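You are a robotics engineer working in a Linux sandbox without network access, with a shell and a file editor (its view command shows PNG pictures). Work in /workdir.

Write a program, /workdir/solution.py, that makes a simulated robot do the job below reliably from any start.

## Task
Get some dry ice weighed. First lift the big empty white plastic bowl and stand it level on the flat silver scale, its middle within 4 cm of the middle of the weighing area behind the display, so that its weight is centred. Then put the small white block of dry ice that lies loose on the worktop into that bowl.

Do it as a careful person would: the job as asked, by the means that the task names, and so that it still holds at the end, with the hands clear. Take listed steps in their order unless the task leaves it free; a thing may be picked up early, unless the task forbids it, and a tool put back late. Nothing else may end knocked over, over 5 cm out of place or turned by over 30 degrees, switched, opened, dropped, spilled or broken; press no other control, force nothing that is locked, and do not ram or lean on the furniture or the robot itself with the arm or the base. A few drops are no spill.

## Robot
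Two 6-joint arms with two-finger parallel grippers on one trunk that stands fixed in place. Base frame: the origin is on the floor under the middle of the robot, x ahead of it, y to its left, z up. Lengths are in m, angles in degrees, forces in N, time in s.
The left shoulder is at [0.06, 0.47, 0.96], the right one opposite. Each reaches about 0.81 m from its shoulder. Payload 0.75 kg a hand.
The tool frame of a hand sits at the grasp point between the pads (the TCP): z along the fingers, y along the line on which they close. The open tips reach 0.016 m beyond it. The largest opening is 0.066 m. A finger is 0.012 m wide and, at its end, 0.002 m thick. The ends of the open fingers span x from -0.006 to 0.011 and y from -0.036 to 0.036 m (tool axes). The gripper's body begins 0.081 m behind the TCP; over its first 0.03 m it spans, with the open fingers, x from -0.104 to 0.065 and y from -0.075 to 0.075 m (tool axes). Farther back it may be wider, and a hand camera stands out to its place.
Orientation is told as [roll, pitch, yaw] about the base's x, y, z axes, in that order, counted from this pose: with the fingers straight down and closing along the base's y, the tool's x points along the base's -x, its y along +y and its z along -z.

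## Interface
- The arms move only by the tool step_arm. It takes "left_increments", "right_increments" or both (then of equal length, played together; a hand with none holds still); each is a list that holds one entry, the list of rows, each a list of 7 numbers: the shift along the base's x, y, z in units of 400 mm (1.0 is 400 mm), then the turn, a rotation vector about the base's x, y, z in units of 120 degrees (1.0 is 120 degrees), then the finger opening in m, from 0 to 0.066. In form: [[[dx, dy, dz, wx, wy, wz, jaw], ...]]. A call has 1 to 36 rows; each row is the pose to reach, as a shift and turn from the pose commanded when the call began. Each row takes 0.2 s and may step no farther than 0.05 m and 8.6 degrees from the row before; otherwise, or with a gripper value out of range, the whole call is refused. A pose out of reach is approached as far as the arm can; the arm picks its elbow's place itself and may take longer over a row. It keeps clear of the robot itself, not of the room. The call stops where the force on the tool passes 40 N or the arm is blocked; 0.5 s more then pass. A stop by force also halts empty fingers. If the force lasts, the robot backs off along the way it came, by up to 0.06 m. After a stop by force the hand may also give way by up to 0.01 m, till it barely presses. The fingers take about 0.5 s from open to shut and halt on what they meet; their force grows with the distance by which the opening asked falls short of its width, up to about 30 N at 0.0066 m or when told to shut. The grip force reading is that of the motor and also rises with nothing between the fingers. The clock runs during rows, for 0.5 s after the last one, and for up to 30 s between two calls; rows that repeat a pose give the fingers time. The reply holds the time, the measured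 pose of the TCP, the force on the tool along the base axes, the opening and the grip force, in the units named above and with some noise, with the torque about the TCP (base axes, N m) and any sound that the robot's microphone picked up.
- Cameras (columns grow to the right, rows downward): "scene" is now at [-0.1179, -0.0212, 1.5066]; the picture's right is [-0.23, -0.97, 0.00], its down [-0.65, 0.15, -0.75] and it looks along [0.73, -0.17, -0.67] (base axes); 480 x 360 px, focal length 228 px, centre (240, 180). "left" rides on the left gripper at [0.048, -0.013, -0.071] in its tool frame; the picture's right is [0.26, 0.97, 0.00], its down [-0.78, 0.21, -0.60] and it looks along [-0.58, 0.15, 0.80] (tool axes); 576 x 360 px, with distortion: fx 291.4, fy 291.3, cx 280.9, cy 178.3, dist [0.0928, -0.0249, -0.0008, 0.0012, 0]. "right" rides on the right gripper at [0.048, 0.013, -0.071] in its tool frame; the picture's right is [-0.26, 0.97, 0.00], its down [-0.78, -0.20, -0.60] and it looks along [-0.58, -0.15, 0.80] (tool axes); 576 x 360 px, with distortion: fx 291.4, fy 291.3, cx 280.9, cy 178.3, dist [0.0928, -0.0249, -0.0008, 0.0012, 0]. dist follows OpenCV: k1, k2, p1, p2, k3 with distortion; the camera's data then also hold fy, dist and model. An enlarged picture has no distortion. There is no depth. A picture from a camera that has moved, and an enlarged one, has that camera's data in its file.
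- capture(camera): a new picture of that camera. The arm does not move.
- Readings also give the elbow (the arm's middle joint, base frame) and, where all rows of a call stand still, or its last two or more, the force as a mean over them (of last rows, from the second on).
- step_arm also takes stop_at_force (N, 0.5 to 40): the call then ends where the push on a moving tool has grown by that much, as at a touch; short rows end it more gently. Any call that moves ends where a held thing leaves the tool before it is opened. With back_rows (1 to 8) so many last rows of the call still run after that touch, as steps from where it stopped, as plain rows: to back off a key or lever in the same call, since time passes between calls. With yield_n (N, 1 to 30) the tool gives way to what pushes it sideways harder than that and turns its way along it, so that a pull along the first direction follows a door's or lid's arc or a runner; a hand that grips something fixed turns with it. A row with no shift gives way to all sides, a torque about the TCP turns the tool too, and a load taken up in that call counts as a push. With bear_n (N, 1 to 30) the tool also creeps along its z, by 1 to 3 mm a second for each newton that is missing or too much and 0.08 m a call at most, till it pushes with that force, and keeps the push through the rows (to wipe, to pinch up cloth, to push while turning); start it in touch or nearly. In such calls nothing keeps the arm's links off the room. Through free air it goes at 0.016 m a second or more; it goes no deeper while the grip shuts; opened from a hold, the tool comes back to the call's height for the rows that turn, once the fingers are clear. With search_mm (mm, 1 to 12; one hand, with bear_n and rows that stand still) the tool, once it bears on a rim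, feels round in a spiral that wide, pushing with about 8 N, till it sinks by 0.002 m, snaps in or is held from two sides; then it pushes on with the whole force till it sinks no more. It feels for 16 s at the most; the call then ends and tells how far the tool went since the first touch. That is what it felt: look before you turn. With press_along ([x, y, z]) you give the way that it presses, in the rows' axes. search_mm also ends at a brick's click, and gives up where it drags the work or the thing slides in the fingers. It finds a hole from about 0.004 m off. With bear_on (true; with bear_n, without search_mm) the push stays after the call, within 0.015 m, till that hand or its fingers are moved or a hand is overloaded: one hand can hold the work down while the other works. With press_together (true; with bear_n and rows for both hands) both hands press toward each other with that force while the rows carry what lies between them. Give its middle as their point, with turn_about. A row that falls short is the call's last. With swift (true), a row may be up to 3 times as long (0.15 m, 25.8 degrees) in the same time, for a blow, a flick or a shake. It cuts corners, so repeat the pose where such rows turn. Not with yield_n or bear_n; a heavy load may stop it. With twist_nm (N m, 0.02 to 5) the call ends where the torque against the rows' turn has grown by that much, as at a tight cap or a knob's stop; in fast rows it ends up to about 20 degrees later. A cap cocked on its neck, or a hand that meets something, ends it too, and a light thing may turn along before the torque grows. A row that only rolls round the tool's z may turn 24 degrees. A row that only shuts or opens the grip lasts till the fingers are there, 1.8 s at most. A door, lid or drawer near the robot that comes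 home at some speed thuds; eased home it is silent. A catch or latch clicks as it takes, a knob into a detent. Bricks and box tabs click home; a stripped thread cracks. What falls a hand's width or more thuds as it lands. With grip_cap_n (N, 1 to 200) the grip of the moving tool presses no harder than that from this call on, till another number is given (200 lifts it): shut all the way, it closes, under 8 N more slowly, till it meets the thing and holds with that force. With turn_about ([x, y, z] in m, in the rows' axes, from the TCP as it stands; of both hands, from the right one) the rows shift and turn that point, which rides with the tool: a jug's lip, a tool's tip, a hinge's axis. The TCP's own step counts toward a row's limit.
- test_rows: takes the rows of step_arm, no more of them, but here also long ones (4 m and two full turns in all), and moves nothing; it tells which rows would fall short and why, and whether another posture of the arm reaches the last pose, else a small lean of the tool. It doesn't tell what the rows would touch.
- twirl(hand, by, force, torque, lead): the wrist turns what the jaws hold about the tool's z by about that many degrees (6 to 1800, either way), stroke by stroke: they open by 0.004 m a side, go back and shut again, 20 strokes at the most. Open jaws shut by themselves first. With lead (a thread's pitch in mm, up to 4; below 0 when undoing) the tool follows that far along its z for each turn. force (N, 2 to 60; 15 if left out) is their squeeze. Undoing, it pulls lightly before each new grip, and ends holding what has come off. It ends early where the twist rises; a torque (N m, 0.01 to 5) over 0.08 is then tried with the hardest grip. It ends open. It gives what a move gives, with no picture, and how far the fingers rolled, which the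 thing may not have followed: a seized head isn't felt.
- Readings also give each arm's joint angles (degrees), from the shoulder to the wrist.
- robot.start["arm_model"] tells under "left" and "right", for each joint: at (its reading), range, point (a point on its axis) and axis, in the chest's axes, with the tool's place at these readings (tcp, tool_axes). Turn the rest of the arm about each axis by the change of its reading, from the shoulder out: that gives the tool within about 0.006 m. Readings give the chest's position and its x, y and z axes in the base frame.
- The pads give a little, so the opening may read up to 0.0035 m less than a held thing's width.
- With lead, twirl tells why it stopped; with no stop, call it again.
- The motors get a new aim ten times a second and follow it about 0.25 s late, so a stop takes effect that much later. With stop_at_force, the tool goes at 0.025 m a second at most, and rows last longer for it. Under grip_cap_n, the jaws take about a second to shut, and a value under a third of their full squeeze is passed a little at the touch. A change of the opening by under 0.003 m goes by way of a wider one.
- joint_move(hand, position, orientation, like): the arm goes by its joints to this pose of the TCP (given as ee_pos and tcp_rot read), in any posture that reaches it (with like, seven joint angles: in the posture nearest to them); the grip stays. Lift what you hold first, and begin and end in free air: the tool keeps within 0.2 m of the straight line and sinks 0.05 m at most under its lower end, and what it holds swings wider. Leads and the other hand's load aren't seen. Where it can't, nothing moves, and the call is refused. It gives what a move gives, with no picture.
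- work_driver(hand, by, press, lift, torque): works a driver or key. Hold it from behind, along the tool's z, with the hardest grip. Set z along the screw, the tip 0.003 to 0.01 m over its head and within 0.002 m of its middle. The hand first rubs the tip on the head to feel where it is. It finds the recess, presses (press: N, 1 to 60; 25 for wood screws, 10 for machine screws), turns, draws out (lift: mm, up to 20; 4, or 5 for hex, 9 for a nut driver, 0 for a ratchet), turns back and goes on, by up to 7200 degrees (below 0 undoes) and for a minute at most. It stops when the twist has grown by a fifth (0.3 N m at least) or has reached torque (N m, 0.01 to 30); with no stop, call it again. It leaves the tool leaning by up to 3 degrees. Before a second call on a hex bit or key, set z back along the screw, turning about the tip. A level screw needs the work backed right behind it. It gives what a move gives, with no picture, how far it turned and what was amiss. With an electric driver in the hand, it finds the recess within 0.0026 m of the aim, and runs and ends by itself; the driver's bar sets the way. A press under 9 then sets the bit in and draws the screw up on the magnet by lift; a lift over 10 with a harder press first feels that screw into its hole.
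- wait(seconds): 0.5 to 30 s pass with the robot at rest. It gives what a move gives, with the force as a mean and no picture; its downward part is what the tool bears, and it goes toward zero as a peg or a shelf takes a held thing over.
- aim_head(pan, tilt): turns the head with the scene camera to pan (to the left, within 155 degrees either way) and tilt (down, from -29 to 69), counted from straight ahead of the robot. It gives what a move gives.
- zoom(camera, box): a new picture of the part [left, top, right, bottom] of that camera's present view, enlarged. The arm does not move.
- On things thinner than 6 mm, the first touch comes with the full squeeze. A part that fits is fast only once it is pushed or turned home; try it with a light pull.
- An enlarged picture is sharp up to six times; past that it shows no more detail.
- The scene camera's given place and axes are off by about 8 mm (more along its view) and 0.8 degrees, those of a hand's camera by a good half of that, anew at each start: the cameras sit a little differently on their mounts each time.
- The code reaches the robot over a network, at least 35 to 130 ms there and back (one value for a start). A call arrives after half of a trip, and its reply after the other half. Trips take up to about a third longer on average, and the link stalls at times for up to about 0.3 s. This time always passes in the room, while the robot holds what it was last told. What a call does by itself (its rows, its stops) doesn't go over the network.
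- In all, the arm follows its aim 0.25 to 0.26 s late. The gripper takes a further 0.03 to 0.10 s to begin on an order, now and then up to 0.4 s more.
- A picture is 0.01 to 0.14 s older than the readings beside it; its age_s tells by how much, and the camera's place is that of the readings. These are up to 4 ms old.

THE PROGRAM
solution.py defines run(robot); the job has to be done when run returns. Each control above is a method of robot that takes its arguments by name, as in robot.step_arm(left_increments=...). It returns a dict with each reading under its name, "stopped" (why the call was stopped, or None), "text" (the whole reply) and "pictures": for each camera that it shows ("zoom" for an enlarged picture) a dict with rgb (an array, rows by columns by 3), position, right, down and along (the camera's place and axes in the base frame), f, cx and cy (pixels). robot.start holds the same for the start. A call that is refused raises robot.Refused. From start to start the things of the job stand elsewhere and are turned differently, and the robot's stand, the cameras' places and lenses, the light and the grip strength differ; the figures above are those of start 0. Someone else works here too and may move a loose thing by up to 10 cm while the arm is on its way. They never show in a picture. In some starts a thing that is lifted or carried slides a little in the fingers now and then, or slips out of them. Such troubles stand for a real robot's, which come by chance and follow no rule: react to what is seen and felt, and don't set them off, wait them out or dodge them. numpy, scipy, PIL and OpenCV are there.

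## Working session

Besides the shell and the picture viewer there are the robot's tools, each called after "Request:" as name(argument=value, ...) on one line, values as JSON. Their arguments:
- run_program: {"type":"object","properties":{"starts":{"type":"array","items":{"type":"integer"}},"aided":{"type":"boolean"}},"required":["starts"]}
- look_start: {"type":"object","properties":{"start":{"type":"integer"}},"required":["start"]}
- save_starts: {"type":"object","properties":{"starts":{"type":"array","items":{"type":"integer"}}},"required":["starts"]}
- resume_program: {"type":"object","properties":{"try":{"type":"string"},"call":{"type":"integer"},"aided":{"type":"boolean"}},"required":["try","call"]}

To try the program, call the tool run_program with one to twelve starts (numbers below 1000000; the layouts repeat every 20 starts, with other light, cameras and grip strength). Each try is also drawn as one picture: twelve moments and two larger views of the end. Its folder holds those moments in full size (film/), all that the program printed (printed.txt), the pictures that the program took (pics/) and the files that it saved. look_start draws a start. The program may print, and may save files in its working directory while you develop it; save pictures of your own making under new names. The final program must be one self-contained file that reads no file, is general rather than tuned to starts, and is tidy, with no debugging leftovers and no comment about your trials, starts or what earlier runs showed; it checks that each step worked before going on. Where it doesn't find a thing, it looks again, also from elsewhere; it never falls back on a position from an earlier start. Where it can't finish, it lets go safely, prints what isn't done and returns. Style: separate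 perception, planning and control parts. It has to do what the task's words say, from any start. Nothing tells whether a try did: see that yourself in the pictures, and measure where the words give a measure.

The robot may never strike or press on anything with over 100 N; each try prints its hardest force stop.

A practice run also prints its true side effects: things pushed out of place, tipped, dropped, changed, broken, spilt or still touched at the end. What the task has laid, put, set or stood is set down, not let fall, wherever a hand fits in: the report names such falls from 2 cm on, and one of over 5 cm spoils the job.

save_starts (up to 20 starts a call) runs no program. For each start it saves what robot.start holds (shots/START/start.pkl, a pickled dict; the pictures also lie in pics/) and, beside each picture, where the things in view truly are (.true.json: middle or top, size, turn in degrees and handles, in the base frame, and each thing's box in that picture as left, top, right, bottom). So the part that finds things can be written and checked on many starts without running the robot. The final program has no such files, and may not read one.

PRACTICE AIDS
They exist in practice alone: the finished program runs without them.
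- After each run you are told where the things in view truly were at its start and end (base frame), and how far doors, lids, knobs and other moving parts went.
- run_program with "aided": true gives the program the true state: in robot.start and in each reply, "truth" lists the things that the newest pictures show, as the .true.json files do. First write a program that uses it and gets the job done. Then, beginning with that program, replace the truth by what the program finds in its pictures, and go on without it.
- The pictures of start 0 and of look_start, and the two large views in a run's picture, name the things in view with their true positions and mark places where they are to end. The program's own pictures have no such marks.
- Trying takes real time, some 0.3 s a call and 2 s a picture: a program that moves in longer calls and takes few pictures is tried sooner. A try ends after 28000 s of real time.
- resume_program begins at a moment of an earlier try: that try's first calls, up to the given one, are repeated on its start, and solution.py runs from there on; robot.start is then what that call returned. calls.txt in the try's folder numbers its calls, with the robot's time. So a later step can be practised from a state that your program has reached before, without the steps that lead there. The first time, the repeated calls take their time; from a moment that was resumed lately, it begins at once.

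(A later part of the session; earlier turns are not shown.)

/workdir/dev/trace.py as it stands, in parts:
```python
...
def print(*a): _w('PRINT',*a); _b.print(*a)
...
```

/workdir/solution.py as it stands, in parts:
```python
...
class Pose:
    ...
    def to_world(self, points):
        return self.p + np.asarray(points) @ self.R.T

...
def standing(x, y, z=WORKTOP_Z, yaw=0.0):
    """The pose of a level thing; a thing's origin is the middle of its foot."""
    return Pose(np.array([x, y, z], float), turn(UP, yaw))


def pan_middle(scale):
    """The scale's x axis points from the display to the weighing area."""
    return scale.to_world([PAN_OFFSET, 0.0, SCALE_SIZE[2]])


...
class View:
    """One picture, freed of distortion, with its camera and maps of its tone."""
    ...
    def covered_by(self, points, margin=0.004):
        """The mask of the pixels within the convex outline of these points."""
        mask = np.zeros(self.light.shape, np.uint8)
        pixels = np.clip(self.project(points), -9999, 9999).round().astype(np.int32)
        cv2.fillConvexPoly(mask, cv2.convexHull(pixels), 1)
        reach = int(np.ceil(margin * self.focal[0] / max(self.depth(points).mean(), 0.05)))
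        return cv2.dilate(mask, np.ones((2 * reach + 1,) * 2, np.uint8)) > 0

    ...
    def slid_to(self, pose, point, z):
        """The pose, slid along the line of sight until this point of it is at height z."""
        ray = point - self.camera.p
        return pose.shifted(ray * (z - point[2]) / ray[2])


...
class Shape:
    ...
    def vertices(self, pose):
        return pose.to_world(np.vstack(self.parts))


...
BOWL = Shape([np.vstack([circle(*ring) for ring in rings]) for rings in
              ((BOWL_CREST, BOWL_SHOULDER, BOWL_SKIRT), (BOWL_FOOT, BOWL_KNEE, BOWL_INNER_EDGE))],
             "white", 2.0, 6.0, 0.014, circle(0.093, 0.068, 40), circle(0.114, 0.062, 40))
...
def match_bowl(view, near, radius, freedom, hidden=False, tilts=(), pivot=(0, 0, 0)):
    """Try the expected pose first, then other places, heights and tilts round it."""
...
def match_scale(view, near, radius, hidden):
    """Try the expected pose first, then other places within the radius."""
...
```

Request:
run_program(starts=[140,141,142,143,144,145,146,147,148,149])

```text
start 140: the program ran to its end; ended at 85 s after 71 calls; force stops 0; side effects: none; picture: runs/019_start140/film.png
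truly, at the start (base frame, m): cooling bowl middle [0.458, -0.231, 0.935], turned -90.0 degrees; digital scale pan top [0.401, 0.028, 0.919], turned 0.0 degrees; dry ice lump middle [0.364, 0.224, 0.911], turned 33.0 degrees; digital scale middle [0.401, 0.01, 0.91], turned 0.0 degrees; stir dial middle [0.516, -0.301, 1.134], turned to 0.0 degrees (shut 0.0, open 270.0); digital scale tare button middle [0.456, -0.076, 0.919], slid to -0.0 (shut 0.0, open 0.002); glass stopper middle [0.554, -0.048, 1.075], turned 110.0 degrees; joint clip middle [0.558, -0.046, 1.071], turned 110.0 degrees; glass stopper middle [0.451, -0.383, 1.042], turned -102.0 degrees; joint clip middle [0.447, -0.383, 1.039], turned -102.0 degrees; left hotplate cord middle [0.469, -0.133, 0.891]; round flask middle [0.553, -0.042, 0.994], turned 110.0 degrees; left hotplate plug middle [0.268, -0.045, 0.786], turned -90.0 degrees; side-arm flask middle [0.472, -0.407, 0.978], turned -102.0 degrees; left hotplate stirrer middle [0.63, -0.236, 1.124], turned -83.0 degrees; cork ring middle [0.553, -0.04, 0.915], turned -90.0 degrees
truly, at the end (base frame, m): cooling bowl middle [0.395, 0.031, 0.955], turned -32.0 degrees; digital scale pan top [0.401, 0.028, 0.919], turned 0.0 degrees; dry ice lump middle [0.394, 0.027, 0.934], turned 87.0 degrees; glass stopper middle [0.451, -0.383, 1.042], turned -102.0 degrees; joint clip middle [0.447, -0.383, 1.039], turned -102.0 degrees; glass stopper middle [0.437, -0.507, 1.004], turned -156.0 degrees; side-arm flask middle [0.472, -0.407, 0.978], turned -102.0 degrees; side-arm flask middle [0.448, -0.523, 0.947], turned -156.0 degrees; stir dial middle [0.516, -0.301, 1.134], turned to 0.0 degrees (shut 0.0, open 270.0); cork ring middle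 [0.443, -0.411, 0.915], turned -90.0 degrees; cork ring middle [0.419, -0.544, 0.915], turned -90.0 degrees; flask stopcock middle [0.466, -0.501, 0.937], turned to 0.0 degrees (shut 0.0, open 90.0); heat dial middle [0.52, -0.595, 1.08], turned to 0.0 degrees (shut 0.0, open 270.0); heat dial middle [0.508, -0.234, 1.134], turned to 0.0 degrees (shut 0.0, open 270.0); flask stopcock middle [0.509, -0.425, 0.948], turned to 0.0 degrees (shut 0.0, open 90.0); stir dial middle [0.518, -0.663, 1.08], turned to 0.0 degrees (shut 0.0, open 270.0)
truly, parts that move: stir dial turns from 0 (shut) to 270 (open) degrees: 0 at the start, 0 to 0 on the way, 0 at the end; digital scale tare button slides from 0 (shut) to 2 (open) mm: -0 at the start, -0 to -0 on the way, -0 at the end; stir dial turns from 0 (shut) to 270 (open) degrees: 0 at the start, 0 to 0 on the way, 0 at the end; flask stopcock turns from 0 (shut) to 90 (open) degrees: 0 at the start, 0 to 0 on the way, 0 at the end; stir dial turns from 0 (shut) to 270 (open) degrees: 0 at the start, 0 to 0 on the way, 0 at the end; gold jack knob turns from 0 (shut) to 360 (open) degrees: -0.9 at the start, -0.9 to -0.9 on the way, -0.9 at the end; nitrogen valve turns from 0 (shut) to 180 (open) degrees: 0 at the start, 0 to 0 on the way, 0 at the end; jack crossbar slides from -200 (shut) to 200 (open) mm: -0 at the start, -0 to -0 on the way, -0 at the end
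Done: the bowl stands centred on the scale, with the dry ice in it.

start 141: the program ran to its end; ended at 90 s after 78 calls; force stops 0; side effects: none; picture: runs/019_start141/film.png
truly, at the start (base frame, m): cooling bowl middle [0.458, -0.231, 0.935], turned -90.0 degrees; digital scale pan top [0.401, 0.028, 0.919], turned 0.0 degrees; dry ice lump middle [0.544, 0.219, 0.911], turned -113.0 degrees; digital scale tare button middle [0.456, -0.076, 0.919], slid to -0.0 (shut 0.0, open 0.002); stir dial middle [0.516, -0.301, 1.134], turned to 0.0 degrees (shut 0.0, open 270.0); digital scale middle [0.401, 0.01, 0.91], turned 0.0 degrees; glass stopper middle [0.554, -0.048, 1.075], turned 110.0 degrees; joint clip middle [0.558, -0.046, 1.071], turned 110.0 degrees; glass stopper middle [0.451, -0.383, 1.042], turned -102.0 degrees; joint clip middle [0.447, -0.383, 1.039], turned -102.0 degrees; left hotplate cord middle [0.469, -0.133, 0.891]; round flask middle [0.553, -0.042, 0.994], turned 110.0 degrees; left hotplate plug middle [0.268, -0.045, 0.786], turned -90.0 degrees; side-arm flask middle [0.472, -0.407, 0.978], turned -102.0 degrees; cork ring middle [0.553, -0.04, 0.915], turned -90.0 degrees; left hotplate stirrer middle [0.63, -0.236, 1.124], turned -83.0 degrees
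truly, at the end (base frame, m): cooling bowl middle [0.39, 0.026, 0.955], turned -48.0 degrees; digital scale pan top [0.401, 0.028, 0.919], turned 0.0 degrees; dry ice lump middle [0.403, 0.012, 0.934], turned -143.0 degrees; glass stopper middle [0.451, -0.383, 1.042], turned -102.0 degrees; joint clip middle [0.447, -0.383, 1.039], turned -102.0 degrees; glass stopper middle [0.437, -0.507, 1.004], turned -156.0 degrees; side-arm flask middle [0.472, -0.407, 0.978], turned -102.0 degrees; side-arm flask middle [0.448, -0.523, 0.947], turned -156.0 degrees; stir dial middle [0.516, -0.301, 1.134], turned to 0.0 degrees (shut 0.0, open 270.0); cork ring middle [0.443, -0.411, 0.915], turned -90.0 degrees; cork ring middle [0.419, -0.544, 0.915], turned -90.0 degrees; flask stopcock middle [0.466, -0.501, 0.937], turned to 0.0 degrees (shut 0.0, open 90.0); heat dial middle [0.508, -0.234, 1.134], turned to 0.0 degrees (shut 0.0, open 270.0); heat dial middle [0.52, -0.595, 1.08], turned to 0.0 degrees (shut 0.0, open 270.0); flask stopcock middle [0.509, -0.425, 0.948], turned to 0.0 degrees (shut 0.0, open 90.0); stir dial middle [0.518, -0.663, 1.08], turned to 0.0 degrees (shut 0.0, open 270.0)
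truly, parts that move: digital scale tare button slides from 0 (shut) to 2 (open) mm: -0 at the start, -0 to -0 on the way, -0 at the end; stir dial turns from 0 (shut) to 270 (open) degrees: 0 at the start, 0 to 0 on the way, 0 at the end; stir dial turns from 0 (shut) to 270 (open) degrees: 0 at the start, 0 to 0 on the way, 0 at the end; flask stopcock turns from 0 (shut) to 90 (open) degrees: 0 at the start, 0 to 0 on the way, 0 at the end; stir dial turns from 0 (shut) to 270 (open) degrees: 0 at the start, 0 to 0 on the way, 0 at the end; nitrogen valve turns from 0 (shut) to 180 (open) degrees: 0 at the start, 0 to 0 on the way, 0 at the end; gold jack knob turns from 0 (shut) to 360 (open) degrees: -0.9 at the start, -0.9 to -0.9 on the way, -0.9 at the end; jack crossbar slides from -200 (shut) to 200 (open) mm: -0 at the start, -0 to -0 on the way, -0 at the end
Done: the bowl stands centred on the scale, with the dry ice in it.

start 142: the program ran to its end; ended at 90 s after 73 calls; force stops 0; side effects: none; picture: runs/019_start142/film.png
truly, at the start (base frame, m): cooling bowl middle [0.408, -0.181, 0.935], turned -90.0 degrees; digital scale pan top [0.351, 0.078, 0.919], turned 0.0 degrees; dry ice lump middle [0.389, 0.285, 0.911], turned -111.0 degrees; heat dial middle [0.458, -0.184, 1.134], turned to 0.0 degrees (shut 0.0, open 270.0); hotplate power switch middle [0.528, -0.105, 1.101], turned to -11.0 degrees (shut -11.0, open 11.0); digital scale middle [0.351, 0.06, 0.91], turned 0.0 degrees; glass stopper middle [0.504, 0.002, 1.075], turned 110.0 degrees; joint clip middle [0.508, 0.004, 1.071], turned 110.0 degrees; digital scale tare button middle [0.406, -0.026, 0.919], slid to -0.0 (shut 0.0, open 0.002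); glass stopper middle [0.401, -0.333, 1.042], turned -102.0 degrees; joint clip middle [0.397, -0.333, 1.039], turned -102.0 degrees; left hotplate cord middle [0.419, -0.083, 0.891]; round flask middle [0.503, 0.008, 0.994], turned 110.0 degrees; left hotplate stirrer middle [0.58, -0.186, 1.124], turned -83.0 degrees; pink jack knob middle [0.556, -0.188, 0.991], turned to -0.9 degrees (shut 0.0, open 360.0); side-arm flask middle [0.422, -0.357, 0.978], turned -102.0 degrees
truly, at the end (base frame, m): cooling bowl middle [0.346, 0.08, 0.955], turned -31.0 degrees; digital scale pan top [0.351, 0.078, 0.919], turned 0.0 degrees; dry ice lump middle [0.344, 0.085, 0.934], turned -132.0 degrees; glass stopper middle [0.387, -0.457, 1.004], turned -156.0 degrees; glass stopper middle [0.401, -0.333, 1.042], turned -102.0 degrees; joint clip middle [0.397, -0.333, 1.039], turned -102.0 degrees; side-arm flask middle [0.398, -0.473, 0.947], turned -156.0 degrees; heat dial middle [0.47, -0.545, 1.08], turned to 0.0 degrees (shut 0.0, open 270.0); side-arm flask middle [0.422, -0.357, 0.978], turned -102.0 degrees; cork ring middle [0.369, -0.494, 0.915], turned -90.0 degrees; flask stopcock middle [0.416, -0.451, 0.937], turned to 0.0 degrees (shut 0.0, open 90.0); stir dial middle [0.466, -0.251, 1.134], turned to 0.0 degrees (shut 0.0, open 270.0); stir dial middle [0.468, -0.613, 1.08], turned to 0.0 degrees (shut 0.0, open 270.0); cork ring middle [0.393, -0.361, 0.915], turned -90.0 degrees; flask stopcock middle [0.459, -0.375, 0.948], turned to 0.0 degrees (shut 0.0, open 90.0); heat dial middle [0.458, -0.184, 1.134], turned to 0.0 degrees (shut 0.0, open 270.0)
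truly, parts that move: heat dial turns from 0 (shut) to 270 (open) degrees: 0 at the start, 0 to 0 on the way, 0 at the end; hotplate power switch turns from -11 (shut) to 11 (open) degrees: -11 at the start, -11 to -11 on the way, -11 at the end; digital scale tare button slides from 0 (shut) to 2 (open) mm: -0 at the start, -0 to -0 on the way, -0 at the end; pink jack knob turns from 0 (shut) to 360 (open) degrees: -0.9 at the start, -0.9 to -0.9 on the way, -0.9 at the end; heat dial turns from 0 (shut) to 270 (open) degrees: 0 at the start, 0 to 0 on the way, 0 at the end; flask stopcock turns from 0 (shut) to 90 (open) degrees: 0 at the start, 0 to 0 on the way, 0 at the end; stir dial turns from 0 (shut) to 270 (open) degrees: 0 at the start, 0 to 0 on the way, 0 at the end; heat dial turns from 0 (shut) to 270 (open) degrees: 0 at the start, 0 to 0 on the way, 0 at the end
Done: the bowl stands centred on the scale, with the dry ice in it.

start 143: the program ran to its end; ended at 88 s after 71 calls; force stops 0; side effects: none; picture: runs/019_start143/film.png
truly, at the start (base frame, m): cooling bowl middle [0.408, -0.181, 0.935], turned -90.0 degrees; digital scale pan top [0.351, 0.078, 0.919], turned 0.0 degrees; dry ice lump middle [0.503, 0.296, 0.911], turned -29.0 degrees; heat dial middle [0.458, -0.184, 1.134], turned to 0.0 degrees (shut 0.0, open 270.0); glass stopper middle [0.504, 0.003, 1.075], turned 110.0 degrees; digital scale middle [0.351, 0.06, 0.91], turned 0.0 degrees; joint clip middle [0.508, 0.004, 1.071], turned 110.0 degrees; glass stopper middle [0.401, -0.333, 1.042], turned -102.0 degrees; digital scale tare button middle [0.406, -0.026, 0.919], slid to -0.0 (shut 0.0, open 0.002); round flask middle [0.503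, 0.008, 0.994], turned 110.0 degrees; left hotplate cord middle [0.419, -0.083, 0.891]; left hotplate stirrer middle [0.58, -0.186, 1.124], turned -83.0 degrees; side-arm flask middle [0.422, -0.357, 0.978], turned -102.0 degrees; cork ring middle [0.503, 0.01, 0.915], turned -90.0 degrees; pink jack knob middle [0.556, -0.187, 0.991], turned to -0.9 degrees (shut 0.0, open 360.0); jack crossbar middle [0.567, -0.186, 0.991], slid to -0.0 (shut -0.2, open 0.2)
truly, at the end (base frame, m): cooling bowl middle [0.34, 0.079, 0.955], turned -32.0 degrees; digital scale pan top [0.351, 0.078, 0.919], turned 0.0 degrees; dry ice lump middle [0.334, 0.059, 0.934], turned -60.0 degrees; glass stopper middle [0.387, -0.457, 1.004], turned -156.0 degrees; glass stopper middle [0.401, -0.333, 1.042], turned -102.0 degrees; joint clip middle [0.397, -0.333, 1.039], turned -102.0 degrees; side-arm flask middle [0.398, -0.473, 0.947], turned -156.0 degrees; heat dial middle [0.47, -0.545, 1.08], turned to 0.0 degrees (shut 0.0, open 270.0); side-arm flask middle [0.422, -0.357, 0.978], turned -102.0 degrees; cork ring middle [0.369, -0.494, 0.915], turned -90.0 degrees; stir dial middle [0.466, -0.251, 1.134], turned to 0.0 degrees (shut 0.0, open 270.0); flask stopcock middle [0.416, -0.451, 0.937], turned to 0.0 degrees (shut 0.0, open 90.0); stir dial middle [0.468, -0.613, 1.08], turned to 0.0 degrees (shut 0.0, open 270.0); cork ring middle [0.393, -0.36, 0.915], turned -90.0 degrees; flask stopcock middle [0.46, -0.375, 0.948], turned to 0.0 degrees (shut 0.0, open 90.0); heat dial middle [0.458, -0.184, 1.134], turned to 0.0 degrees (shut 0.0, open 270.0)
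truly, parts that move: heat dial turns from 0 (shut) to 270 (open) degrees: 0 at the start, 0 to 0 on the way, 0 at the end; digital scale tare button slides from 0 (shut) to 2 (open) mm: -0 at the start, -0 to -0 on the way, -0 at the end; pink jack knob turns from 0 (shut) to 360 (open) degrees: -0.9 at the start, -0.9 to -0.9 on the way, -0.9 at the end; jack crossbar slides from -200 (shut) to 200 (open) mm: -0 at the start, -0 to -0 on the way, -0 at the end; flask stopcock turns from 0 (shut) to 90 (open) degrees: 0 at the start, 0 to 0 on the way, 0 at the end; stir dial turns from 0 (shut) to 270 (open) degrees: 0 at the start, 0 to 0 on the way, 0 at the end; hotplate power switch turns from -11 (shut) to 11 (open) degrees: -11 at the start, -11 to -11 on the way, -11 at the end; gold jack knob turns from 0 (shut) to 360 (open) degrees: -0.9 at the start, -0.9 to -0.9 on the way, -0.9 at the end
Done: the bowl stands centred on the scale, with the dry ice in it.

start 144: the program ran to its end; ended at 83 s after 72 calls; force stops 0; side effects: none; picture: runs/019_start144/film.png
truly, at the start (base frame, m): cooling bowl middle [0.458, -0.281, 0.935], turned -90.0 degrees; digital scale pan top [0.401, -0.022, 0.919], turned 0.0 degrees; dry ice lump middle [0.432, 0.177, 0.911], turned 50.0 degrees; glass stopper middle [0.451, -0.433, 1.042], turned -102.0 degrees; joint clip middle [0.447, -0.433, 1.039], turned -102.0 degrees; glass stopper middle [0.554, -0.098, 1.075], turned 110.0 degrees; digital scale tare button middle [0.456, -0.126, 0.919], slid to -0.0 (shut 0.0, open 0.002); joint clip middle [0.558, -0.096, 1.071], turned 110.0 degrees; digital scale middle [0.401, -0.04, 0.91], turned 0.0 degrees; left hotplate cord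 middle [0.469, -0.183, 0.891]; round flask middle [0.553, -0.092, 0.994], turned 110.0 degrees; left hotplate stirrer middle [0.63, -0.286, 1.124], turned -83.0 degrees; side-arm flask middle [0.472, -0.457, 0.978], turned -102.0 degrees; pink jack knob middle [0.606, -0.288, 0.991], turned to -0.9 degrees (shut 0.0, open 360.0); jack crossbar middle [0.617, -0.286, 0.991], slid to -0.0 (shut -0.2, open 0.2); cork ring middle [0.553, -0.09, 0.915], turned -90.0 degrees
truly, at the end (base frame, m): cooling bowl middle [0.387, -0.026, 0.955], turned -45.0 degrees; digital scale pan top [0.401, -0.022, 0.919], turned 0.0 degrees; dry ice lump middle [0.386, -0.026, 0.934], turned 88.0 degrees; glass stopper middle [0.451, -0.433, 1.042], turned -102.0 degrees; joint clip middle [0.447, -0.433, 1.039], turned -102.0 degrees; glass stopper middle [0.437, -0.557, 1.004], turned -156.0 degrees; stir dial middle [0.516, -0.351, 1.134], turned to 0.0 degrees (shut 0.0, open 270.0); side-arm flask middle [0.472, -0.457, 0.978], turned -102.0 degrees; heat dial middle [0.508, -0.284, 1.134], turned to 0.0 degrees (shut 0.0, open 270.0); side-arm flask middle [0.448, -0.573, 0.947], turned -156.0 degrees; cork ring middle [0.443, -0.461, 0.915], turned -90.0 degrees; flask stopcock middle [0.466, -0.551, 0.937], turned to 0.0 degrees (shut 0.0, open 90.0); cork ring middle [0.419, -0.594, 0.915], turned -90.0 degrees; flask stopcock middle [0.509, -0.475, 0.948], turned to 0.0 degrees (shut 0.0, open 90.0); heat dial middle [0.52, -0.645, 1.08], turned to 0.0 degrees (shut 0.0, open 270.0); nitrogen valve middle [0.257, 0.41, 0.752], turned to 0.0 degrees (shut 0.0, open 180.0)
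truly, parts that move: digital scale tare button slides from 0 (shut) to 2 (open) mm: -0 at the start, -0 to -0 on the way, -0 at the end; pink jack knob turns from 0 (shut) to 360 (open) degrees: -0.9 at the start, -0.9 to -0.9 on the way, -0.9 at the end; jack crossbar slides from -200 (shut) to 200 (open) mm: -0 at the start, -0 to -0 on the way, -0 at the end; flask stopcock turns from 0 (shut) to 90 (open) degrees: 0 at the start, 0 to 0 on the way, 0 at the end; nitrogen valve turns from 0 (shut) to 180 (open) degrees: 0 at the start, 0 to 0 on the way, 0 at the end; water valve turns from 0 (shut) to 180 (open) degrees: 0 at the start, 0 to 0 on the way, 0 at the end; gold jack knob turns from 0 (shut) to 360 (open) degrees: -0.9 at the start, -0.9 to -0.9 on the way, -0.9 at the end; stir dial turns from 0 (shut) to 270 (open) degrees: 0 at the start, 0 to 0 on the way, 0 at the end
Done: the bowl stands centred on the scale, with the dry ice in it.

start 145: the program ran to its end; ended at 95 s after 76 calls; force stops 0; side effects: none; picture: runs/019_start145/film.png
truly, at the start (base frame, m): cooling bowl middle [0.508, -0.231, 0.935], turned -90.0 degrees; digital scale pan top [0.451, 0.028, 0.919], turned 0.0 degrees; dry ice lump middle [0.585, 0.273, 0.911], turned 76.0 degrees; glass stopper middle [0.501, -0.383, 1.042], turned -102.0 degrees; digital scale tare button middle [0.506, -0.076, 0.919], slid to -0.0 (shut 0.0, open 0.002); glass stopper middle [0.604, -0.047, 1.075], turned 110.0 degrees; digital scale middle [0.451, 0.01, 0.91], turned 0.0 degrees; joint clip middle [0.608, -0.046, 1.071], turned 110.0 degrees; left hotplate cord middle [0.519, -0.133, 0.891]; side-arm flask middle [0.522, -0.407, 0.978], turned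 -102.0 degrees; round flask middle [0.603, -0.042, 0.994], turned 110.0 degrees; left hotplate stirrer middle [0.68, -0.236, 1.124], turned -83.0 degrees; left hotplate plug middle [0.318, -0.045, 0.786], turned -90.0 degrees; cork ring middle [0.493, -0.41, 0.915], turned -90.0 degrees; pink jack knob middle [0.656, -0.237, 0.991], turned to -0.9 degrees (shut 0.0, open 360.0); jack crossbar middle [0.667, -0.236, 0.991], slid to -0.0 (shut -0.2, open 0.2)
truly, at the end (base frame, m): cooling bowl middle [0.444, 0.031, 0.955], turned -46.0 degrees; digital scale pan top [0.451, 0.028, 0.919], turned 0.0 degrees; dry ice lump middle [0.432, 0.034, 0.934], turned 38.0 degrees; glass stopper middle [0.501, -0.383, 1.042], turned -102.0 degrees; joint clip middle [0.497, -0.383, 1.039], turned -102.0 degrees; glass stopper middle [0.487, -0.507, 1.004], turned -156.0 degrees; side-arm flask middle [0.522, -0.407, 0.978], turned -102.0 degrees; side-arm flask middle [0.498, -0.523, 0.947], turned -156.0 degrees; stir dial middle [0.566, -0.301, 1.134], turned to 0.0 degrees (shut 0.0, open 270.0); cork ring middle [0.469, -0.544, 0.915], turned -90.0 degrees; cork ring middle [0.493, -0.41, 0.915], turned -90.0 degrees; flask stopcock middle [0.516, -0.501, 0.937], turned to 0.0 degrees (shut 0.0, open 90.0); heat dial middle [0.558, -0.234, 1.134], turned to 0.0 degrees (shut 0.0, open 270.0); heat dial middle [0.57, -0.595, 1.08], turned to 0.0 degrees (shut 0.0, open 270.0); flask stopcock middle [0.56, -0.425, 0.948], turned to 0.0 degrees (shut 0.0, open 90.0); nitrogen valve middle [0.307, 0.46, 0.752], turned to 0.0 degrees (shut 0.0, open 180.0)
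truly, parts that move: digital scale tare button slides from 0 (shut) to 2 (open) mm: -0 at the start, -0 to -0 on the way, -0 at the end; pink jack knob turns from 0 (shut) to 360 (open) degrees: -0.9 at the start, -0.9 to -0.9 on the way, -0.9 at the end; jack crossbar slides from -200 (shut) to 200 (open) mm: -0 at the start, -0 to -0 on the way, -0 at the end; flask stopcock turns from 0 (shut) to 90 (open) degrees: 0 at the start, 0 to 0 on the way, 0 at the end; nitrogen valve turns from 0 (shut) to 180 (open) degrees: 0 at the start, 0 to 0 on the way, 0 at the end; stir dial turns from 0 (shut) to 270 (open) degrees: 0 at the start, 0 to 0 on the way, 0 at the end; heat dial turns from 0 (shut) to 270 (open) degrees: 0 at the start, 0 to 0 on the way, 0 at the end; heat dial turns from 0 (shut) to 270 (open) degrees: 0 at the start, 0 to 0 on the way, 0 at the end
Done: the bowl stands centred on the scale, with the dry ice in it.

start 146: the program ran to its end; ended at 93 s after 85 calls; force stops 0; side effects: none; picture: runs/019_start146/film.png
truly, at the start (base frame, m): cooling bowl middle [0.508, -0.281, 0.935], turned -90.0 degrees; digital scale pan top [0.451, -0.022, 0.919], turned 0.0 degrees; dry ice lump middle [0.499, 0.215, 0.911], turned 16.0 degrees; heat dial middle [0.558, -0.284, 1.134], turned to 0.0 degrees (shut 0.0, open 270.0); glass stopper middle [0.501, -0.433, 1.042], turned -102.0 degrees; joint clip middle [0.497, -0.433, 1.039], turned -102.0 degrees; digital scale tare button middle [0.506, -0.126, 0.919], slid to -0.0 (shut 0.0, open 0.002); digital scale middle [0.451, -0.04, 0.91], turned 0.0 degrees; glass stopper middle [0.604, -0.098, 1.075], turned 110.0 degrees; joint clip middle [0.608, -0.096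, 1.071], turned 110.0 degrees; left hotplate cord middle [0.519, -0.183, 0.891]; left hotplate plug middle [0.318, -0.095, 0.786], turned -90.0 degrees; side-arm flask middle [0.522, -0.457, 0.978], turned -102.0 degrees; round flask middle [0.603, -0.092, 0.994], turned 110.0 degrees; cork ring middle [0.493, -0.461, 0.915], turned -90.0 degrees; nitrogen valve middle [0.307, 0.41, 0.752], turned to 0.0 degrees (shut 0.0, open 180.0)
truly, at the end (base frame, m): cooling bowl middle [0.425, -0.025, 0.955], turned -46.0 degrees; digital scale pan top [0.451, -0.022, 0.919], turned 0.0 degrees; dry ice lump middle [0.417, -0.022, 0.935], turned 93.0 degrees; glass stopper middle [0.501, -0.433, 1.042], turned -102.0 degrees; joint clip middle [0.497, -0.433, 1.039], turned -102.0 degrees; glass stopper middle [0.487, -0.557, 1.004], turned -156.0 degrees; side-arm flask middle [0.522, -0.457, 0.978], turned -102.0 degrees; stir dial middle [0.566, -0.351, 1.134], turned to 0.0 degrees (shut 0.0, open 270.0); heat dial middle [0.558, -0.284, 1.134], turned to 0.0 degrees (shut 0.0, open 270.0); side-arm flask middle [0.498, -0.573, 0.947], turned -156.0 degrees; cork ring middle [0.493, -0.461, 0.915], turned -90.0 degrees; cork ring middle [0.469, -0.594, 0.915], turned -90.0 degrees; flask stopcock middle [0.516, -0.551, 0.937], turned to 0.0 degrees (shut 0.0, open 90.0); flask stopcock middle [0.559, -0.475, 0.948], turned to 0.0 degrees (shut 0.0, open 90.0); heat dial middle [0.57, -0.645, 1.08], turned to 0.0 degrees (shut 0.0, open 270.0); nitrogen valve middle [0.307, 0.41, 0.752], turned to 0.0 degrees (shut 0.0, open 180.0)
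truly, parts that move: heat dial turns from 0 (shut) to 270 (open) degrees: 0 at the start, 0 to 0 on the way, 0 at the end; digital scale tare button slides from 0 (shut) to 2 (open) mm: -0 at the start, -0 to -0 on the way, -0 at the end; nitrogen valve turns from 0 (shut) to 180 (open) degrees: 0 at the start, 0 to 0 on the way, 0 at the end; flask stopcock turns from 0 (shut) to 90 (open) degrees: 0 at the start, 0 to 0 on the way, 0 at the end; water valve turns from 0 (shut) to 180 (open) degrees: 0 at the start, 0 to 0 on the way, 0 at the end; stir dial turns from 0 (shut) to 270 (open) degrees: 0 at the start, 0 to 0 on the way, 0 at the end; heat dial turns from 0 (shut) to 270 (open) degrees: 0 at the start, 0 to 0 on the way, 0 at the end; heat dial turns from 0 (shut) to 270 (open) degrees: 0 at the start, 0 to 0 on the way, 0 at the end
Done: the bowl stands centred on the scale, with the dry ice in it.

start 147: the program ran to its end; ended at 92 s after 71 calls; force stops 0; side effects: none; picture: runs/019_start147/film.png
truly, at the start (base frame, m): cooling bowl middle [0.508, -0.281, 0.935], turned -90.0 degrees; digital scale pan top [0.451, -0.022, 0.919], turned 0.0 degrees; dry ice lump middle [0.491, 0.205, 0.911], turned 78.0 degrees; stir dial middle [0.566, -0.351, 1.134], turned to 0.0 degrees (shut 0.0, open 270.0); digital scale middle [0.451, -0.04, 0.91], turned 0.0 degrees; digital scale tare button middle [0.506, -0.126, 0.919], slid to -0.0 (shut 0.0, open 0.002); glass stopper middle [0.604, -0.097, 1.075], turned 110.0 degrees; glass stopper middle [0.501, -0.433, 1.042], turned -102.0 degrees; joint clip middle [0.608, -0.096, 1.071], turned 110.0 degrees; left hotplate cord middle [0.519, -0.183, 0.891]; round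 flask middle [0.603, -0.092, 0.994], turned 110.0 degrees; left hotplate plug middle [0.318, -0.095, 0.786], turned -90.0 degrees; side-arm flask middle [0.522, -0.457, 0.978], turned -102.0 degrees; left hotplate stirrer middle [0.68, -0.286, 1.124], turned -83.0 degrees; cork ring middle [0.603, -0.09, 0.915], turned -90.0 degrees; pink jack knob middle [0.656, -0.287, 0.991], turned to -0.9 degrees (shut 0.0, open 360.0)
truly, at the end (base frame, m): cooling bowl middle [0.436, -0.028, 0.955], turned -47.0 degrees; digital scale pan top [0.451, -0.022, 0.919], turned 0.0 degrees; dry ice lump middle [0.424, -0.029, 0.935], turned -19.0 degrees; glass stopper middle [0.501, -0.433, 1.042], turned -102.0 degrees; joint clip middle [0.497, -0.433, 1.039], turned -102.0 degrees; glass stopper middle [0.487, -0.557, 1.004], turned -156.0 degrees; side-arm flask middle [0.522, -0.457, 0.978], turned -102.0 degrees; stir dial middle [0.566, -0.351, 1.134], turned to 0.0 degrees (shut 0.0, open 270.0); side-arm flask middle [0.498, -0.573, 0.947], turned -156.0 degrees; heat dial middle [0.558, -0.284, 1.134], turned to 0.0 degrees (shut 0.0, open 270.0); cork ring middle [0.493, -0.46, 0.915], turned -90.0 degrees; cork ring middle [0.469, -0.594, 0.915], turned -90.0 degrees; flask stopcock middle [0.516, -0.551, 0.937], turned to 0.0 degrees (shut 0.0, open 90.0); flask stopcock middle [0.56, -0.475, 0.948], turned to 0.0 degrees (shut 0.0, open 90.0); heat dial middle [0.57, -0.645, 1.08], turned to 0.0 degrees (shut 0.0, open 270.0); nitrogen valve middle [0.307, 0.41, 0.752], turned to 0.0 degrees (shut 0.0, open 180.0)
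truly, parts that move: stir dial turns from 0 (shut) to 270 (open) degrees: 0 at the start, 0 to 0 on the way, 0 at the end; digital scale tare button slides from 0 (shut) to 2 (open) mm: -0 at the start, -0 to -0 on the way, -0 at the end; pink jack knob turns from 0 (shut) to 360 (open) degrees: -0.9 at the start, -0.9 to -0.9 on the way, -0.9 at the end; flask stopcock turns from 0 (shut) to 90 (open) degrees: 0 at the start, 0 to 0 on the way, 0 at the end; nitrogen valve turns from 0 (shut) to 180 (open) degrees: 0 at the start, 0 to 0 on the way, 0 at the end; heat dial turns from 0 (shut) to 270 (open) degrees: 0 at the start, 0 to 0 on the way, 0 at the end; heat dial turns from 0 (shut) to 270 (open) degrees: 0 at the start, 0 to 0 on the way, 0 at the end; heat dial turns from 0 (shut) to 270 (open) degrees: 0 at the start, 0 to 0 on the way, 0 at the end
Done: the bowl stands centred on the scale, with the dry ice in it.

start 148: the program ran to its end; ended at 118 s after 93 calls; force stops 0; side effects: none; picture: runs/019_start148/film.png
truly, at the start (base frame, m): cooling bowl middle [0.408, -0.281, 0.935], turned -90.0 degrees; digital scale pan top [0.351, -0.022, 0.919], turned 0.0 degrees; dry ice lump middle [0.474, 0.05, 0.911], turned -103.0 degrees; heat dial middle [0.458, -0.284, 1.134], turned to 0.0 degrees (shut 0.0, open 270.0); stir dial middle [0.466, -0.351, 1.134], turned to 0.0 degrees (shut 0.0, open 270.0); glass stopper middle [0.401, -0.433, 1.042], turned -102.0 degrees; joint clip middle [0.397, -0.433, 1.039], turned -102.0 degrees; hotplate power switch middle [0.528, -0.204, 1.101], turned to -11.0 degrees (shut -11.0, open 11.0); glass stopper middle [0.504, -0.097, 1.075], turned 110.0 degrees; left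 hotplate cord middle [0.419, -0.183, 0.891]; left hotplate stirrer middle [0.58, -0.286, 1.124], turned -83.0 degrees; digital scale middle [0.351, -0.04, 0.91], turned 0.0 degrees; side-arm flask middle [0.422, -0.457, 0.978], turned -102.0 degrees; round flask middle [0.503, -0.092, 0.994], turned 110.0 degrees; pink jack knob middle [0.556, -0.287, 0.991], turned to -0.9 degrees (shut 0.0, open 360.0); jack crossbar middle [0.567, -0.286, 0.991], slid to -0.0 (shut -0.2, open 0.2)
truly, at the end (base frame, m): cooling bowl middle [0.346, -0.021, 0.955], turned -46.0 degrees; digital scale pan top [0.351, -0.022, 0.919], turned 0.0 degrees; dry ice lump middle [0.357, -0.039, 0.934], turned -64.0 degrees; glass stopper middle [0.401, -0.433, 1.042], turned -102.0 degrees; joint clip middle [0.397, -0.433, 1.039], turned -102.0 degrees; glass stopper middle [0.387, -0.557, 1.004], turned -156.0 degrees; stir dial middle [0.466, -0.351, 1.134], turned to 0.0 degrees (shut 0.0, open 270.0); side-arm flask middle [0.422, -0.457, 0.978], turned -102.0 degrees; heat dial middle [0.458, -0.284, 1.134], turned to 0.0 degrees (shut 0.0, open 270.0); side-arm flask middle [0.398, -0.573, 0.947], turned -156.0 degrees; cork ring middle [0.393, -0.46, 0.915], turned -90.0 degrees; flask stopcock middle [0.416, -0.551, 0.937], turned to 0.0 degrees (shut 0.0, open 90.0); flask stopcock middle [0.46, -0.475, 0.948], turned to 0.0 degrees (shut 0.0, open 90.0); cork ring middle [0.369, -0.594, 0.915], turned -90.0 degrees; heat dial middle [0.47, -0.645, 1.08], turned to 0.0 degrees (shut 0.0, open 270.0); hotplate power switch middle [0.551, -0.577, 1.047], turned to -11.0 degrees (shut -11.0, open 11.0)
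truly, parts that move: heat dial turns from 0 (shut) to 270 (open) degrees: 0 at the start, 0 to 0 on the way, 0 at the end; stir dial turns from 0 (shut) to 270 (open) degrees: 0 at the start, 0 to 0 on the way, 0 at the end; hotplate power switch turns from -11 (shut) to 11 (open) degrees: -11 at the start, -11 to -11 on the way, -11 at the end; pink jack knob turns from 0 (shut) to 360 (open) degrees: -0.9 at the start, -0.9 to -0.9 on the way, -0.9 at the end; jack crossbar slides from -200 (shut) to 200 (open) mm: -0 at the start, -0 to -0 on the way, -0 at the end; heat dial turns from 0 (shut) to 270 (open) degrees: 0 at the start, 0 to 0 on the way, 0 at the end; flask stopcock turns from 0 (shut) to 90 (open) degrees: 0 at the start, 0 to 0 on the way, 0 at the end; heat dial turns from 0 (shut) to 270 (open) degrees: 0 at the start, 0 to 0 on the way, 0 at the end
Done: the bowl stands centred on the scale, with the dry ice in it.

start 149: the program ran to its end; ended at 89 s after 76 calls; force stops 0; side effects: none; picture: runs/019_start149/film.png
truly, at the start (base frame, m): cooling bowl middle [0.458, -0.231, 0.935], turned -90.0 degrees; digital scale pan top [0.401, 0.028, 0.919], turned 0.0 degrees; dry ice lump middle [0.475, 0.251, 0.911], turned 165.0 degrees; stir dial middle [0.518, -0.663, 1.08], turned to 0.0 degrees (shut 0.0, open 270.0); digital scale middle [0.401, 0.01, 0.91], turned 0.0 degrees; glass stopper middle [0.437, -0.507, 1.004], turned -156.0 degrees; heat dial middle [0.52, -0.595, 1.08], turned to 0.0 degrees (shut 0.0, open 270.0); side-arm flask middle [0.448, -0.523, 0.947], turned -156.0 degrees; cork ring middle [0.419, -0.544, 0.915], turned -90.0 degrees; glass stopper middle [0.554, -0.047, 1.075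], turned 110.0 degrees; red wash bottle cap middle [0.512, -0.87, 1.046], turned -132.0 degrees; round flask middle [0.553, -0.042, 0.994], turned 110.0 degrees; gold jack knob middle [0.545, -0.605, 0.964], turned to -0.9 degrees (shut 0.0, open 360.0); coil spring middle [0.463, -0.841, 0.914], turned -177.0 degrees; ethanol wash bottle middle [0.487, -0.89, 0.99], turned -132.0 degrees; jack crossbar middle [0.557, -0.606, 0.964], slid to -0.0 (shut -0.2, open 0.2)
truly, at the end (base frame, m): cooling bowl middle [0.395, 0.029, 0.955], turned -48.0 degrees; digital scale pan top [0.401, 0.028, 0.919], turned 0.0 degrees; dry ice lump middle [0.406, 0.023, 0.934], turned 141.0 degrees; glass stopper middle [0.451, -0.383, 1.042], turned -102.0 degrees; joint clip middle [0.447, -0.383, 1.039], turned -102.0 degrees; glass stopper middle [0.437, -0.507, 1.004], turned -156.0 degrees; side-arm flask middle [0.472, -0.407, 0.978], turned -102.0 degrees; side-arm flask middle [0.448, -0.523, 0.947], turned -156.0 degrees; stir dial middle [0.516, -0.301, 1.134], turned to 0.0 degrees (shut 0.0, open 270.0); cork ring middle [0.443, -0.41, 0.915], turned -90.0 degrees; cork ring middle [0.419, -0.544, 0.915], turned -90.0 degrees; heat dial middle [0.508, -0.234, 1.134], turned to 0.0 degrees (shut 0.0, open 270.0); flask stopcock middle [0.466, -0.501, 0.937], turned to 0.0 degrees (shut 0.0, open 90.0); heat dial middle [0.52, -0.595, 1.08], turned to 0.0 degrees (shut 0.0, open 270.0); flask stopcock middle [0.51, -0.425, 0.948], turned to 0.0 degrees (shut 0.0, open 90.0); stir dial middle [0.518, -0.663, 1.08], turned to 0.0 degrees (shut 0.0, open 270.0)
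truly, parts that move: stir dial turns from 0 (shut) to 270 (open) degrees: 0 at the start, 0 to 0 on the way, 0 at the end; heat dial turns from 0 (shut) to 270 (open) degrees: 0 at the start, 0 to 0 on the way, 0 at the end; gold jack knob turns from 0 (shut) to 360 (open) degrees: -0.9 at the start, -0.9 to -0.9 on the way, -0.9 at the end; jack crossbar slides from -200 (shut) to 200 (open) mm: -0 at the start, -0 to -0 on the way, -0 at the end; stir dial turns from 0 (shut) to 270 (open) degrees: 0 at the start, 0 to 0 on the way, 0 at the end; heat dial turns from 0 (shut) to 270 (open) degrees: 0 at the start, 0 to 0 on the way, 0 at the end; heat dial turns from 0 (shut) to 270 (open) degrees: 0 at the start, 0 to 0 on the way, 0 at the end; stir dial turns from 0 (shut) to 270 (open) degrees: 0 at the start, 0 to 0 on the way, 0 at the end
Done: the bowl stands centred on the scale, with the dry ice in it.
```

View /workdir/runs/019_start146/film.png

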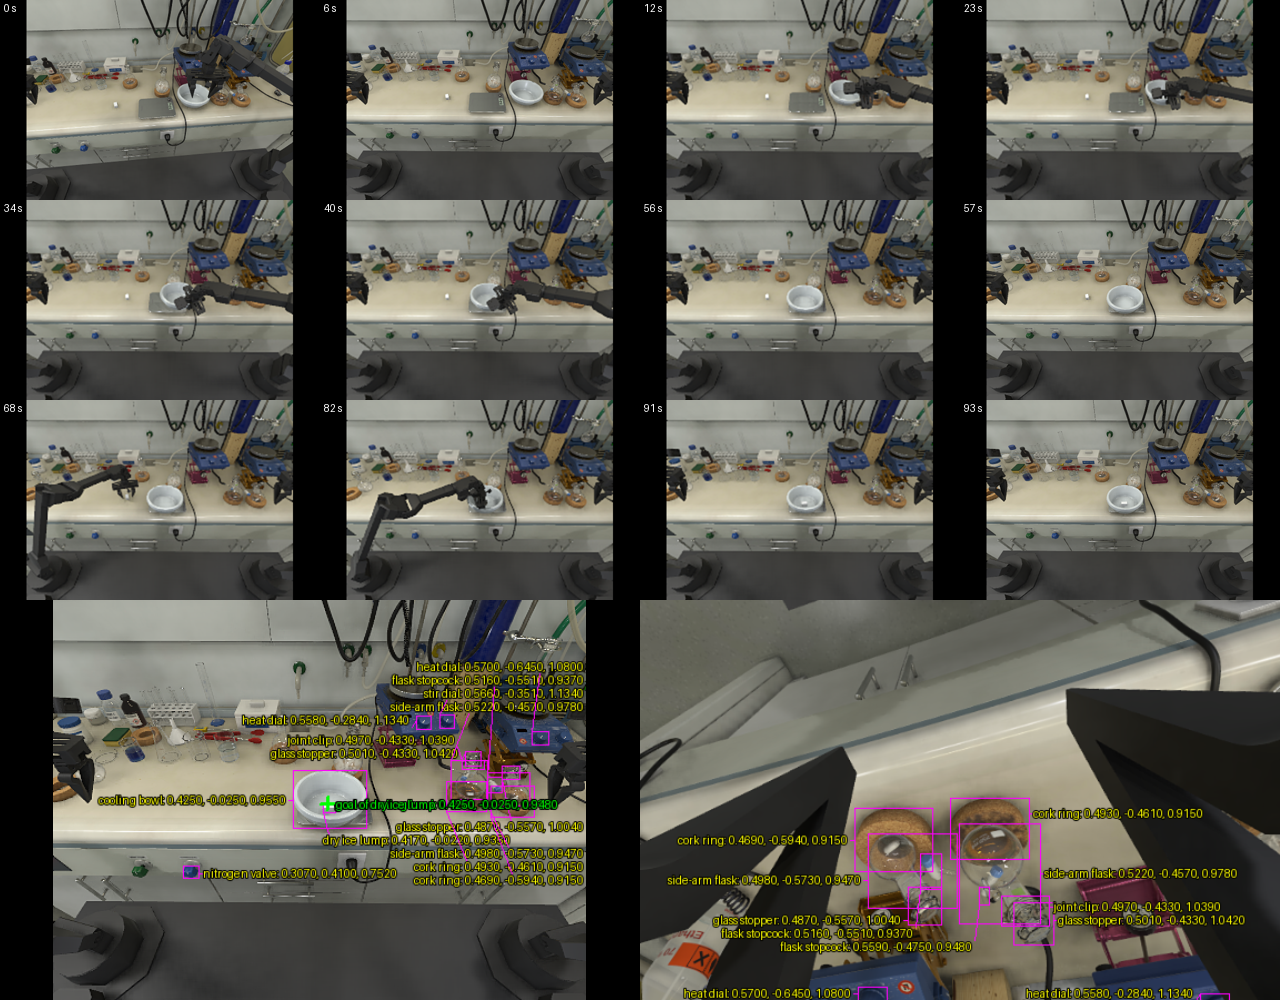

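```bash
cd /workdir && cat runs/019_start146/printed.txt; cut -c1-200 runs/019_start146/calls.txt; ls runs/019_start146/pics runs/019_start146/film
```

```text
Done: the bowl stands centred on the scale, with the dry ice in it.
1 1.8 s step_arm
2 4.4 s step_arm
3 5.5 s aim_head
4 5.6 s capture
5 5.8 s zoom
6 6.5 s zoom
7 6.8 s zoom
8 12.1 s step_arm
9 12.2 s capture
10 12.4 s zoom
11 13.7 s step_arm
12 13.8 s capture
13 15.7 s step_arm
14 16.5 s step_arm
15 18.1 s step_arm
16 19.2 s step_arm
17 20.1 s step_arm
18 20.1 s zoom
19 21.0 s step_arm
20 21.8 s step_arm
21 21.9 s zoom
22 22.0 s zoom
23 23.2 s step_arm
24 24.0 s step_arm
25 24.1 s zoom
26 24.5 s zoom
27 25.8 s step_arm
28 25.9 s zoom
29 26.9 s step_arm
30 27.7 s step_arm
31 27.8 s zoom
32 29.0 s step_arm
33 30.0 s step_arm
34 30.1 s zoom
35 30.4 s zoom
36 31.7 s step_arm
37 32.5 s step_arm
38 32.6 s zoom
39 32.7 s zoom
40 33.9 s step_arm
41 34.0 s zoom
42 35.4 s step_arm
43 36.2 s step_arm
44 36.3 s zoom
45 37.8 s step_arm
46 38.6 s step_arm
47 38.7 s zoom
48 39.5 s step_arm
49 39.6 s zoom
50 40.6 s step_arm
51 40.7 s zoom
52 41.9 s step_arm
53 42.7 s step_arm
54 42.8 s zoom
55 44.1 s step_arm
56 46.5 s step_arm
57 47.9 s step_arm
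58 50.1 s step_arm
59 55.7 s step_arm
60 56.8 s aim_head
61 56.9 s capture
62 57.0 s zoom
63 57.8 s zoom
64 58.1 s zoom
65 63.2 s step_arm
66 63.3 s capture
67 63.7 s zoom
68 66.2 s step_arm
69 66.3 s capture
70 68.3 s step_arm
71 69.7 s step_arm
72 75.7 s step_arm
73 75.8 s zoom
74 75.9 s capture
75 76.9 s step_arm
76 78.5 s step_arm
77 79.6 s step_arm
78 81.8 s step_arm
79 83.2 s step_arm
80 85.4 s step_arm
81 90.6 s step_arm
82 91.7 s aim_head
83 91.8 s capture
84 92.0 s zoom
85 92.6 s zoom
runs/019_start146/film:
00_0s.png
01_6s.png
02_12s.png
03_23s.png
04_34s.png
05_40s.png
06_56s.png
07_57s.png
08_68s.png
09_82s.png
10_91s.png
11_93s.png

runs/019_start146/pics:
000_left.json
000_left.png
000_right.json
000_right.png
000_scene.json
000_scene.png
005_scene.json
005_scene.png
006_zoom.json
006_zoom.png
007_zoom.json
007_zoom.png
008_zoom.json
008_zoom.png
011_right.json
011_right.png
012_zoom.json
012_zoom.png
014_right.json
014_right.png
021_zoom.json
021_zoom.png
024_zoom.json
024_zoom.png
025_zoom.json
025_zoom.png
029_zoom.json
029_zoom.png
030_zoom.json
030_zoom.png
032_zoom.json
032_zoom.png
035_zoom.json
035_zoom.png
039_zoom.json
039_zoom.png
040_zoom.json
040_zoom.png
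043_zoom.json
043_zoom.png
044_zoom.json
044_zoom.png
046_zoom.json
046_zoom.png
050_zoom.json
050_zoom.png
053_zoom.json
053_zoom.png
056_zoom.json
056_zoom.png
058_zoom.json
058_zoom.png
061_zoom.json
061_zoom.png
070_scene.json
070_scene.png
071_zoom.json
071_zoom.png
072_zoom.json
072_zoom.png
073_zoom.json
073_zoom.png
076_left.json
076_left.png
077_zoom.json
077_zoom.png
079_left.json
079_left.png
085_zoom.json
085_zoom.png
086_left.json
086_left.png
097_scene.json
097_scene.png
098_zoom.json
098_zoom.png
099_zoom.json
099_zoom.png
```

```bash
cd /workdir && python - <<'E'
from PIL import Image, ImageDraw
d='runs/019_start146/pics/'
names=['021','024','029','032','035','039','043','046','050','053','056','058','061','071','085','098']
W,H=400,300
im=Image.new('RGB',(4*W,4*H))
for i,n in enumerate(names):
    p=Image.open(d+n+'_zoom.png').convert('RGB').resize((W,H))
    ImageDraw.Draw(p).text((4,4),n,fill=(255,0,0))
    im.paste(p,((i%4)*W,(i//4)*H))
im.save('/tmp/m146.png')
E
cat > /tmp/chk.py <<'E'
import sys,json,numpy as np
sys.path.insert(0,'/workdir')
from PIL import Image
import solution as S
def load(d,n):
    j=json.load(open(f'{d}/{n}.json')); j['rgb']=np.array(Image.open(f'{d}/{n}.png').convert('RGB')); return j
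d='/workdir/runs/019_start146/pics'
print({k:v for k,v in json.load(open(d+'/071_zoom.json')).items()})
for n in ['071_zoom','098_zoom']:
    v=S.View(load(d,n))
    f=S.match_bowl(v,S.standing(0.43,-0.022,0.919),0.03,(0.03,0.03,0.03,10,10,0))
    mid=f.pose.to_world([0,0,0.05])
    print(n,v.slid_to(f.pose,mid,0.969).p.round(4),f.seen,f.support)
v=S.View(load(d,'007_zoom'))
f=S.match_scale(v,S.standing(0.451,-0.04,0.9,90),0,False); print('scale0',S.pan_middle(f.pose).round(4),f.support)
for n in ['072_zoom','099_zoom']:
    v=S.View(load(d,n))
    f=S.match_scale(v,S.standing(0.451,-0.04,0.9,90),0,v.covered_by(S.BOWL.vertices(S.standing(0.43,-0.024,0.919)))); print(n,S.pan_middle(f.pose).round(4),f.seen,f.support)
E
python /tmp/chk.py
```

```text
{'position': [-0.1182, -0.0002, 1.5018], 'right': [-0.0016, -1.0, 0.0], 'down': [-0.706, 0.0011, -0.7083], 'along': [0.7083, -0.0012, -0.706], 'f': 995.7, 'cx': 208.2, 'cy': 186.4, 'age_s': 0.02}
071_zoom [ 0.4282 -0.0313  0.919 ] 1.0 0.9423076923076923
098_zoom [ 0.4281 -0.0313  0.919 ] 1.0 0.9326923076923077
scale0 [ 0.4532 -0.0282  0.919 ] 0.95
072_zoom [ 0.4522 -0.0284  0.919 ] 0.41 0.955135159376191
099_zoom [ 0.4515 -0.0283  0.919 ] 0.41 0.9615039360232469
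```

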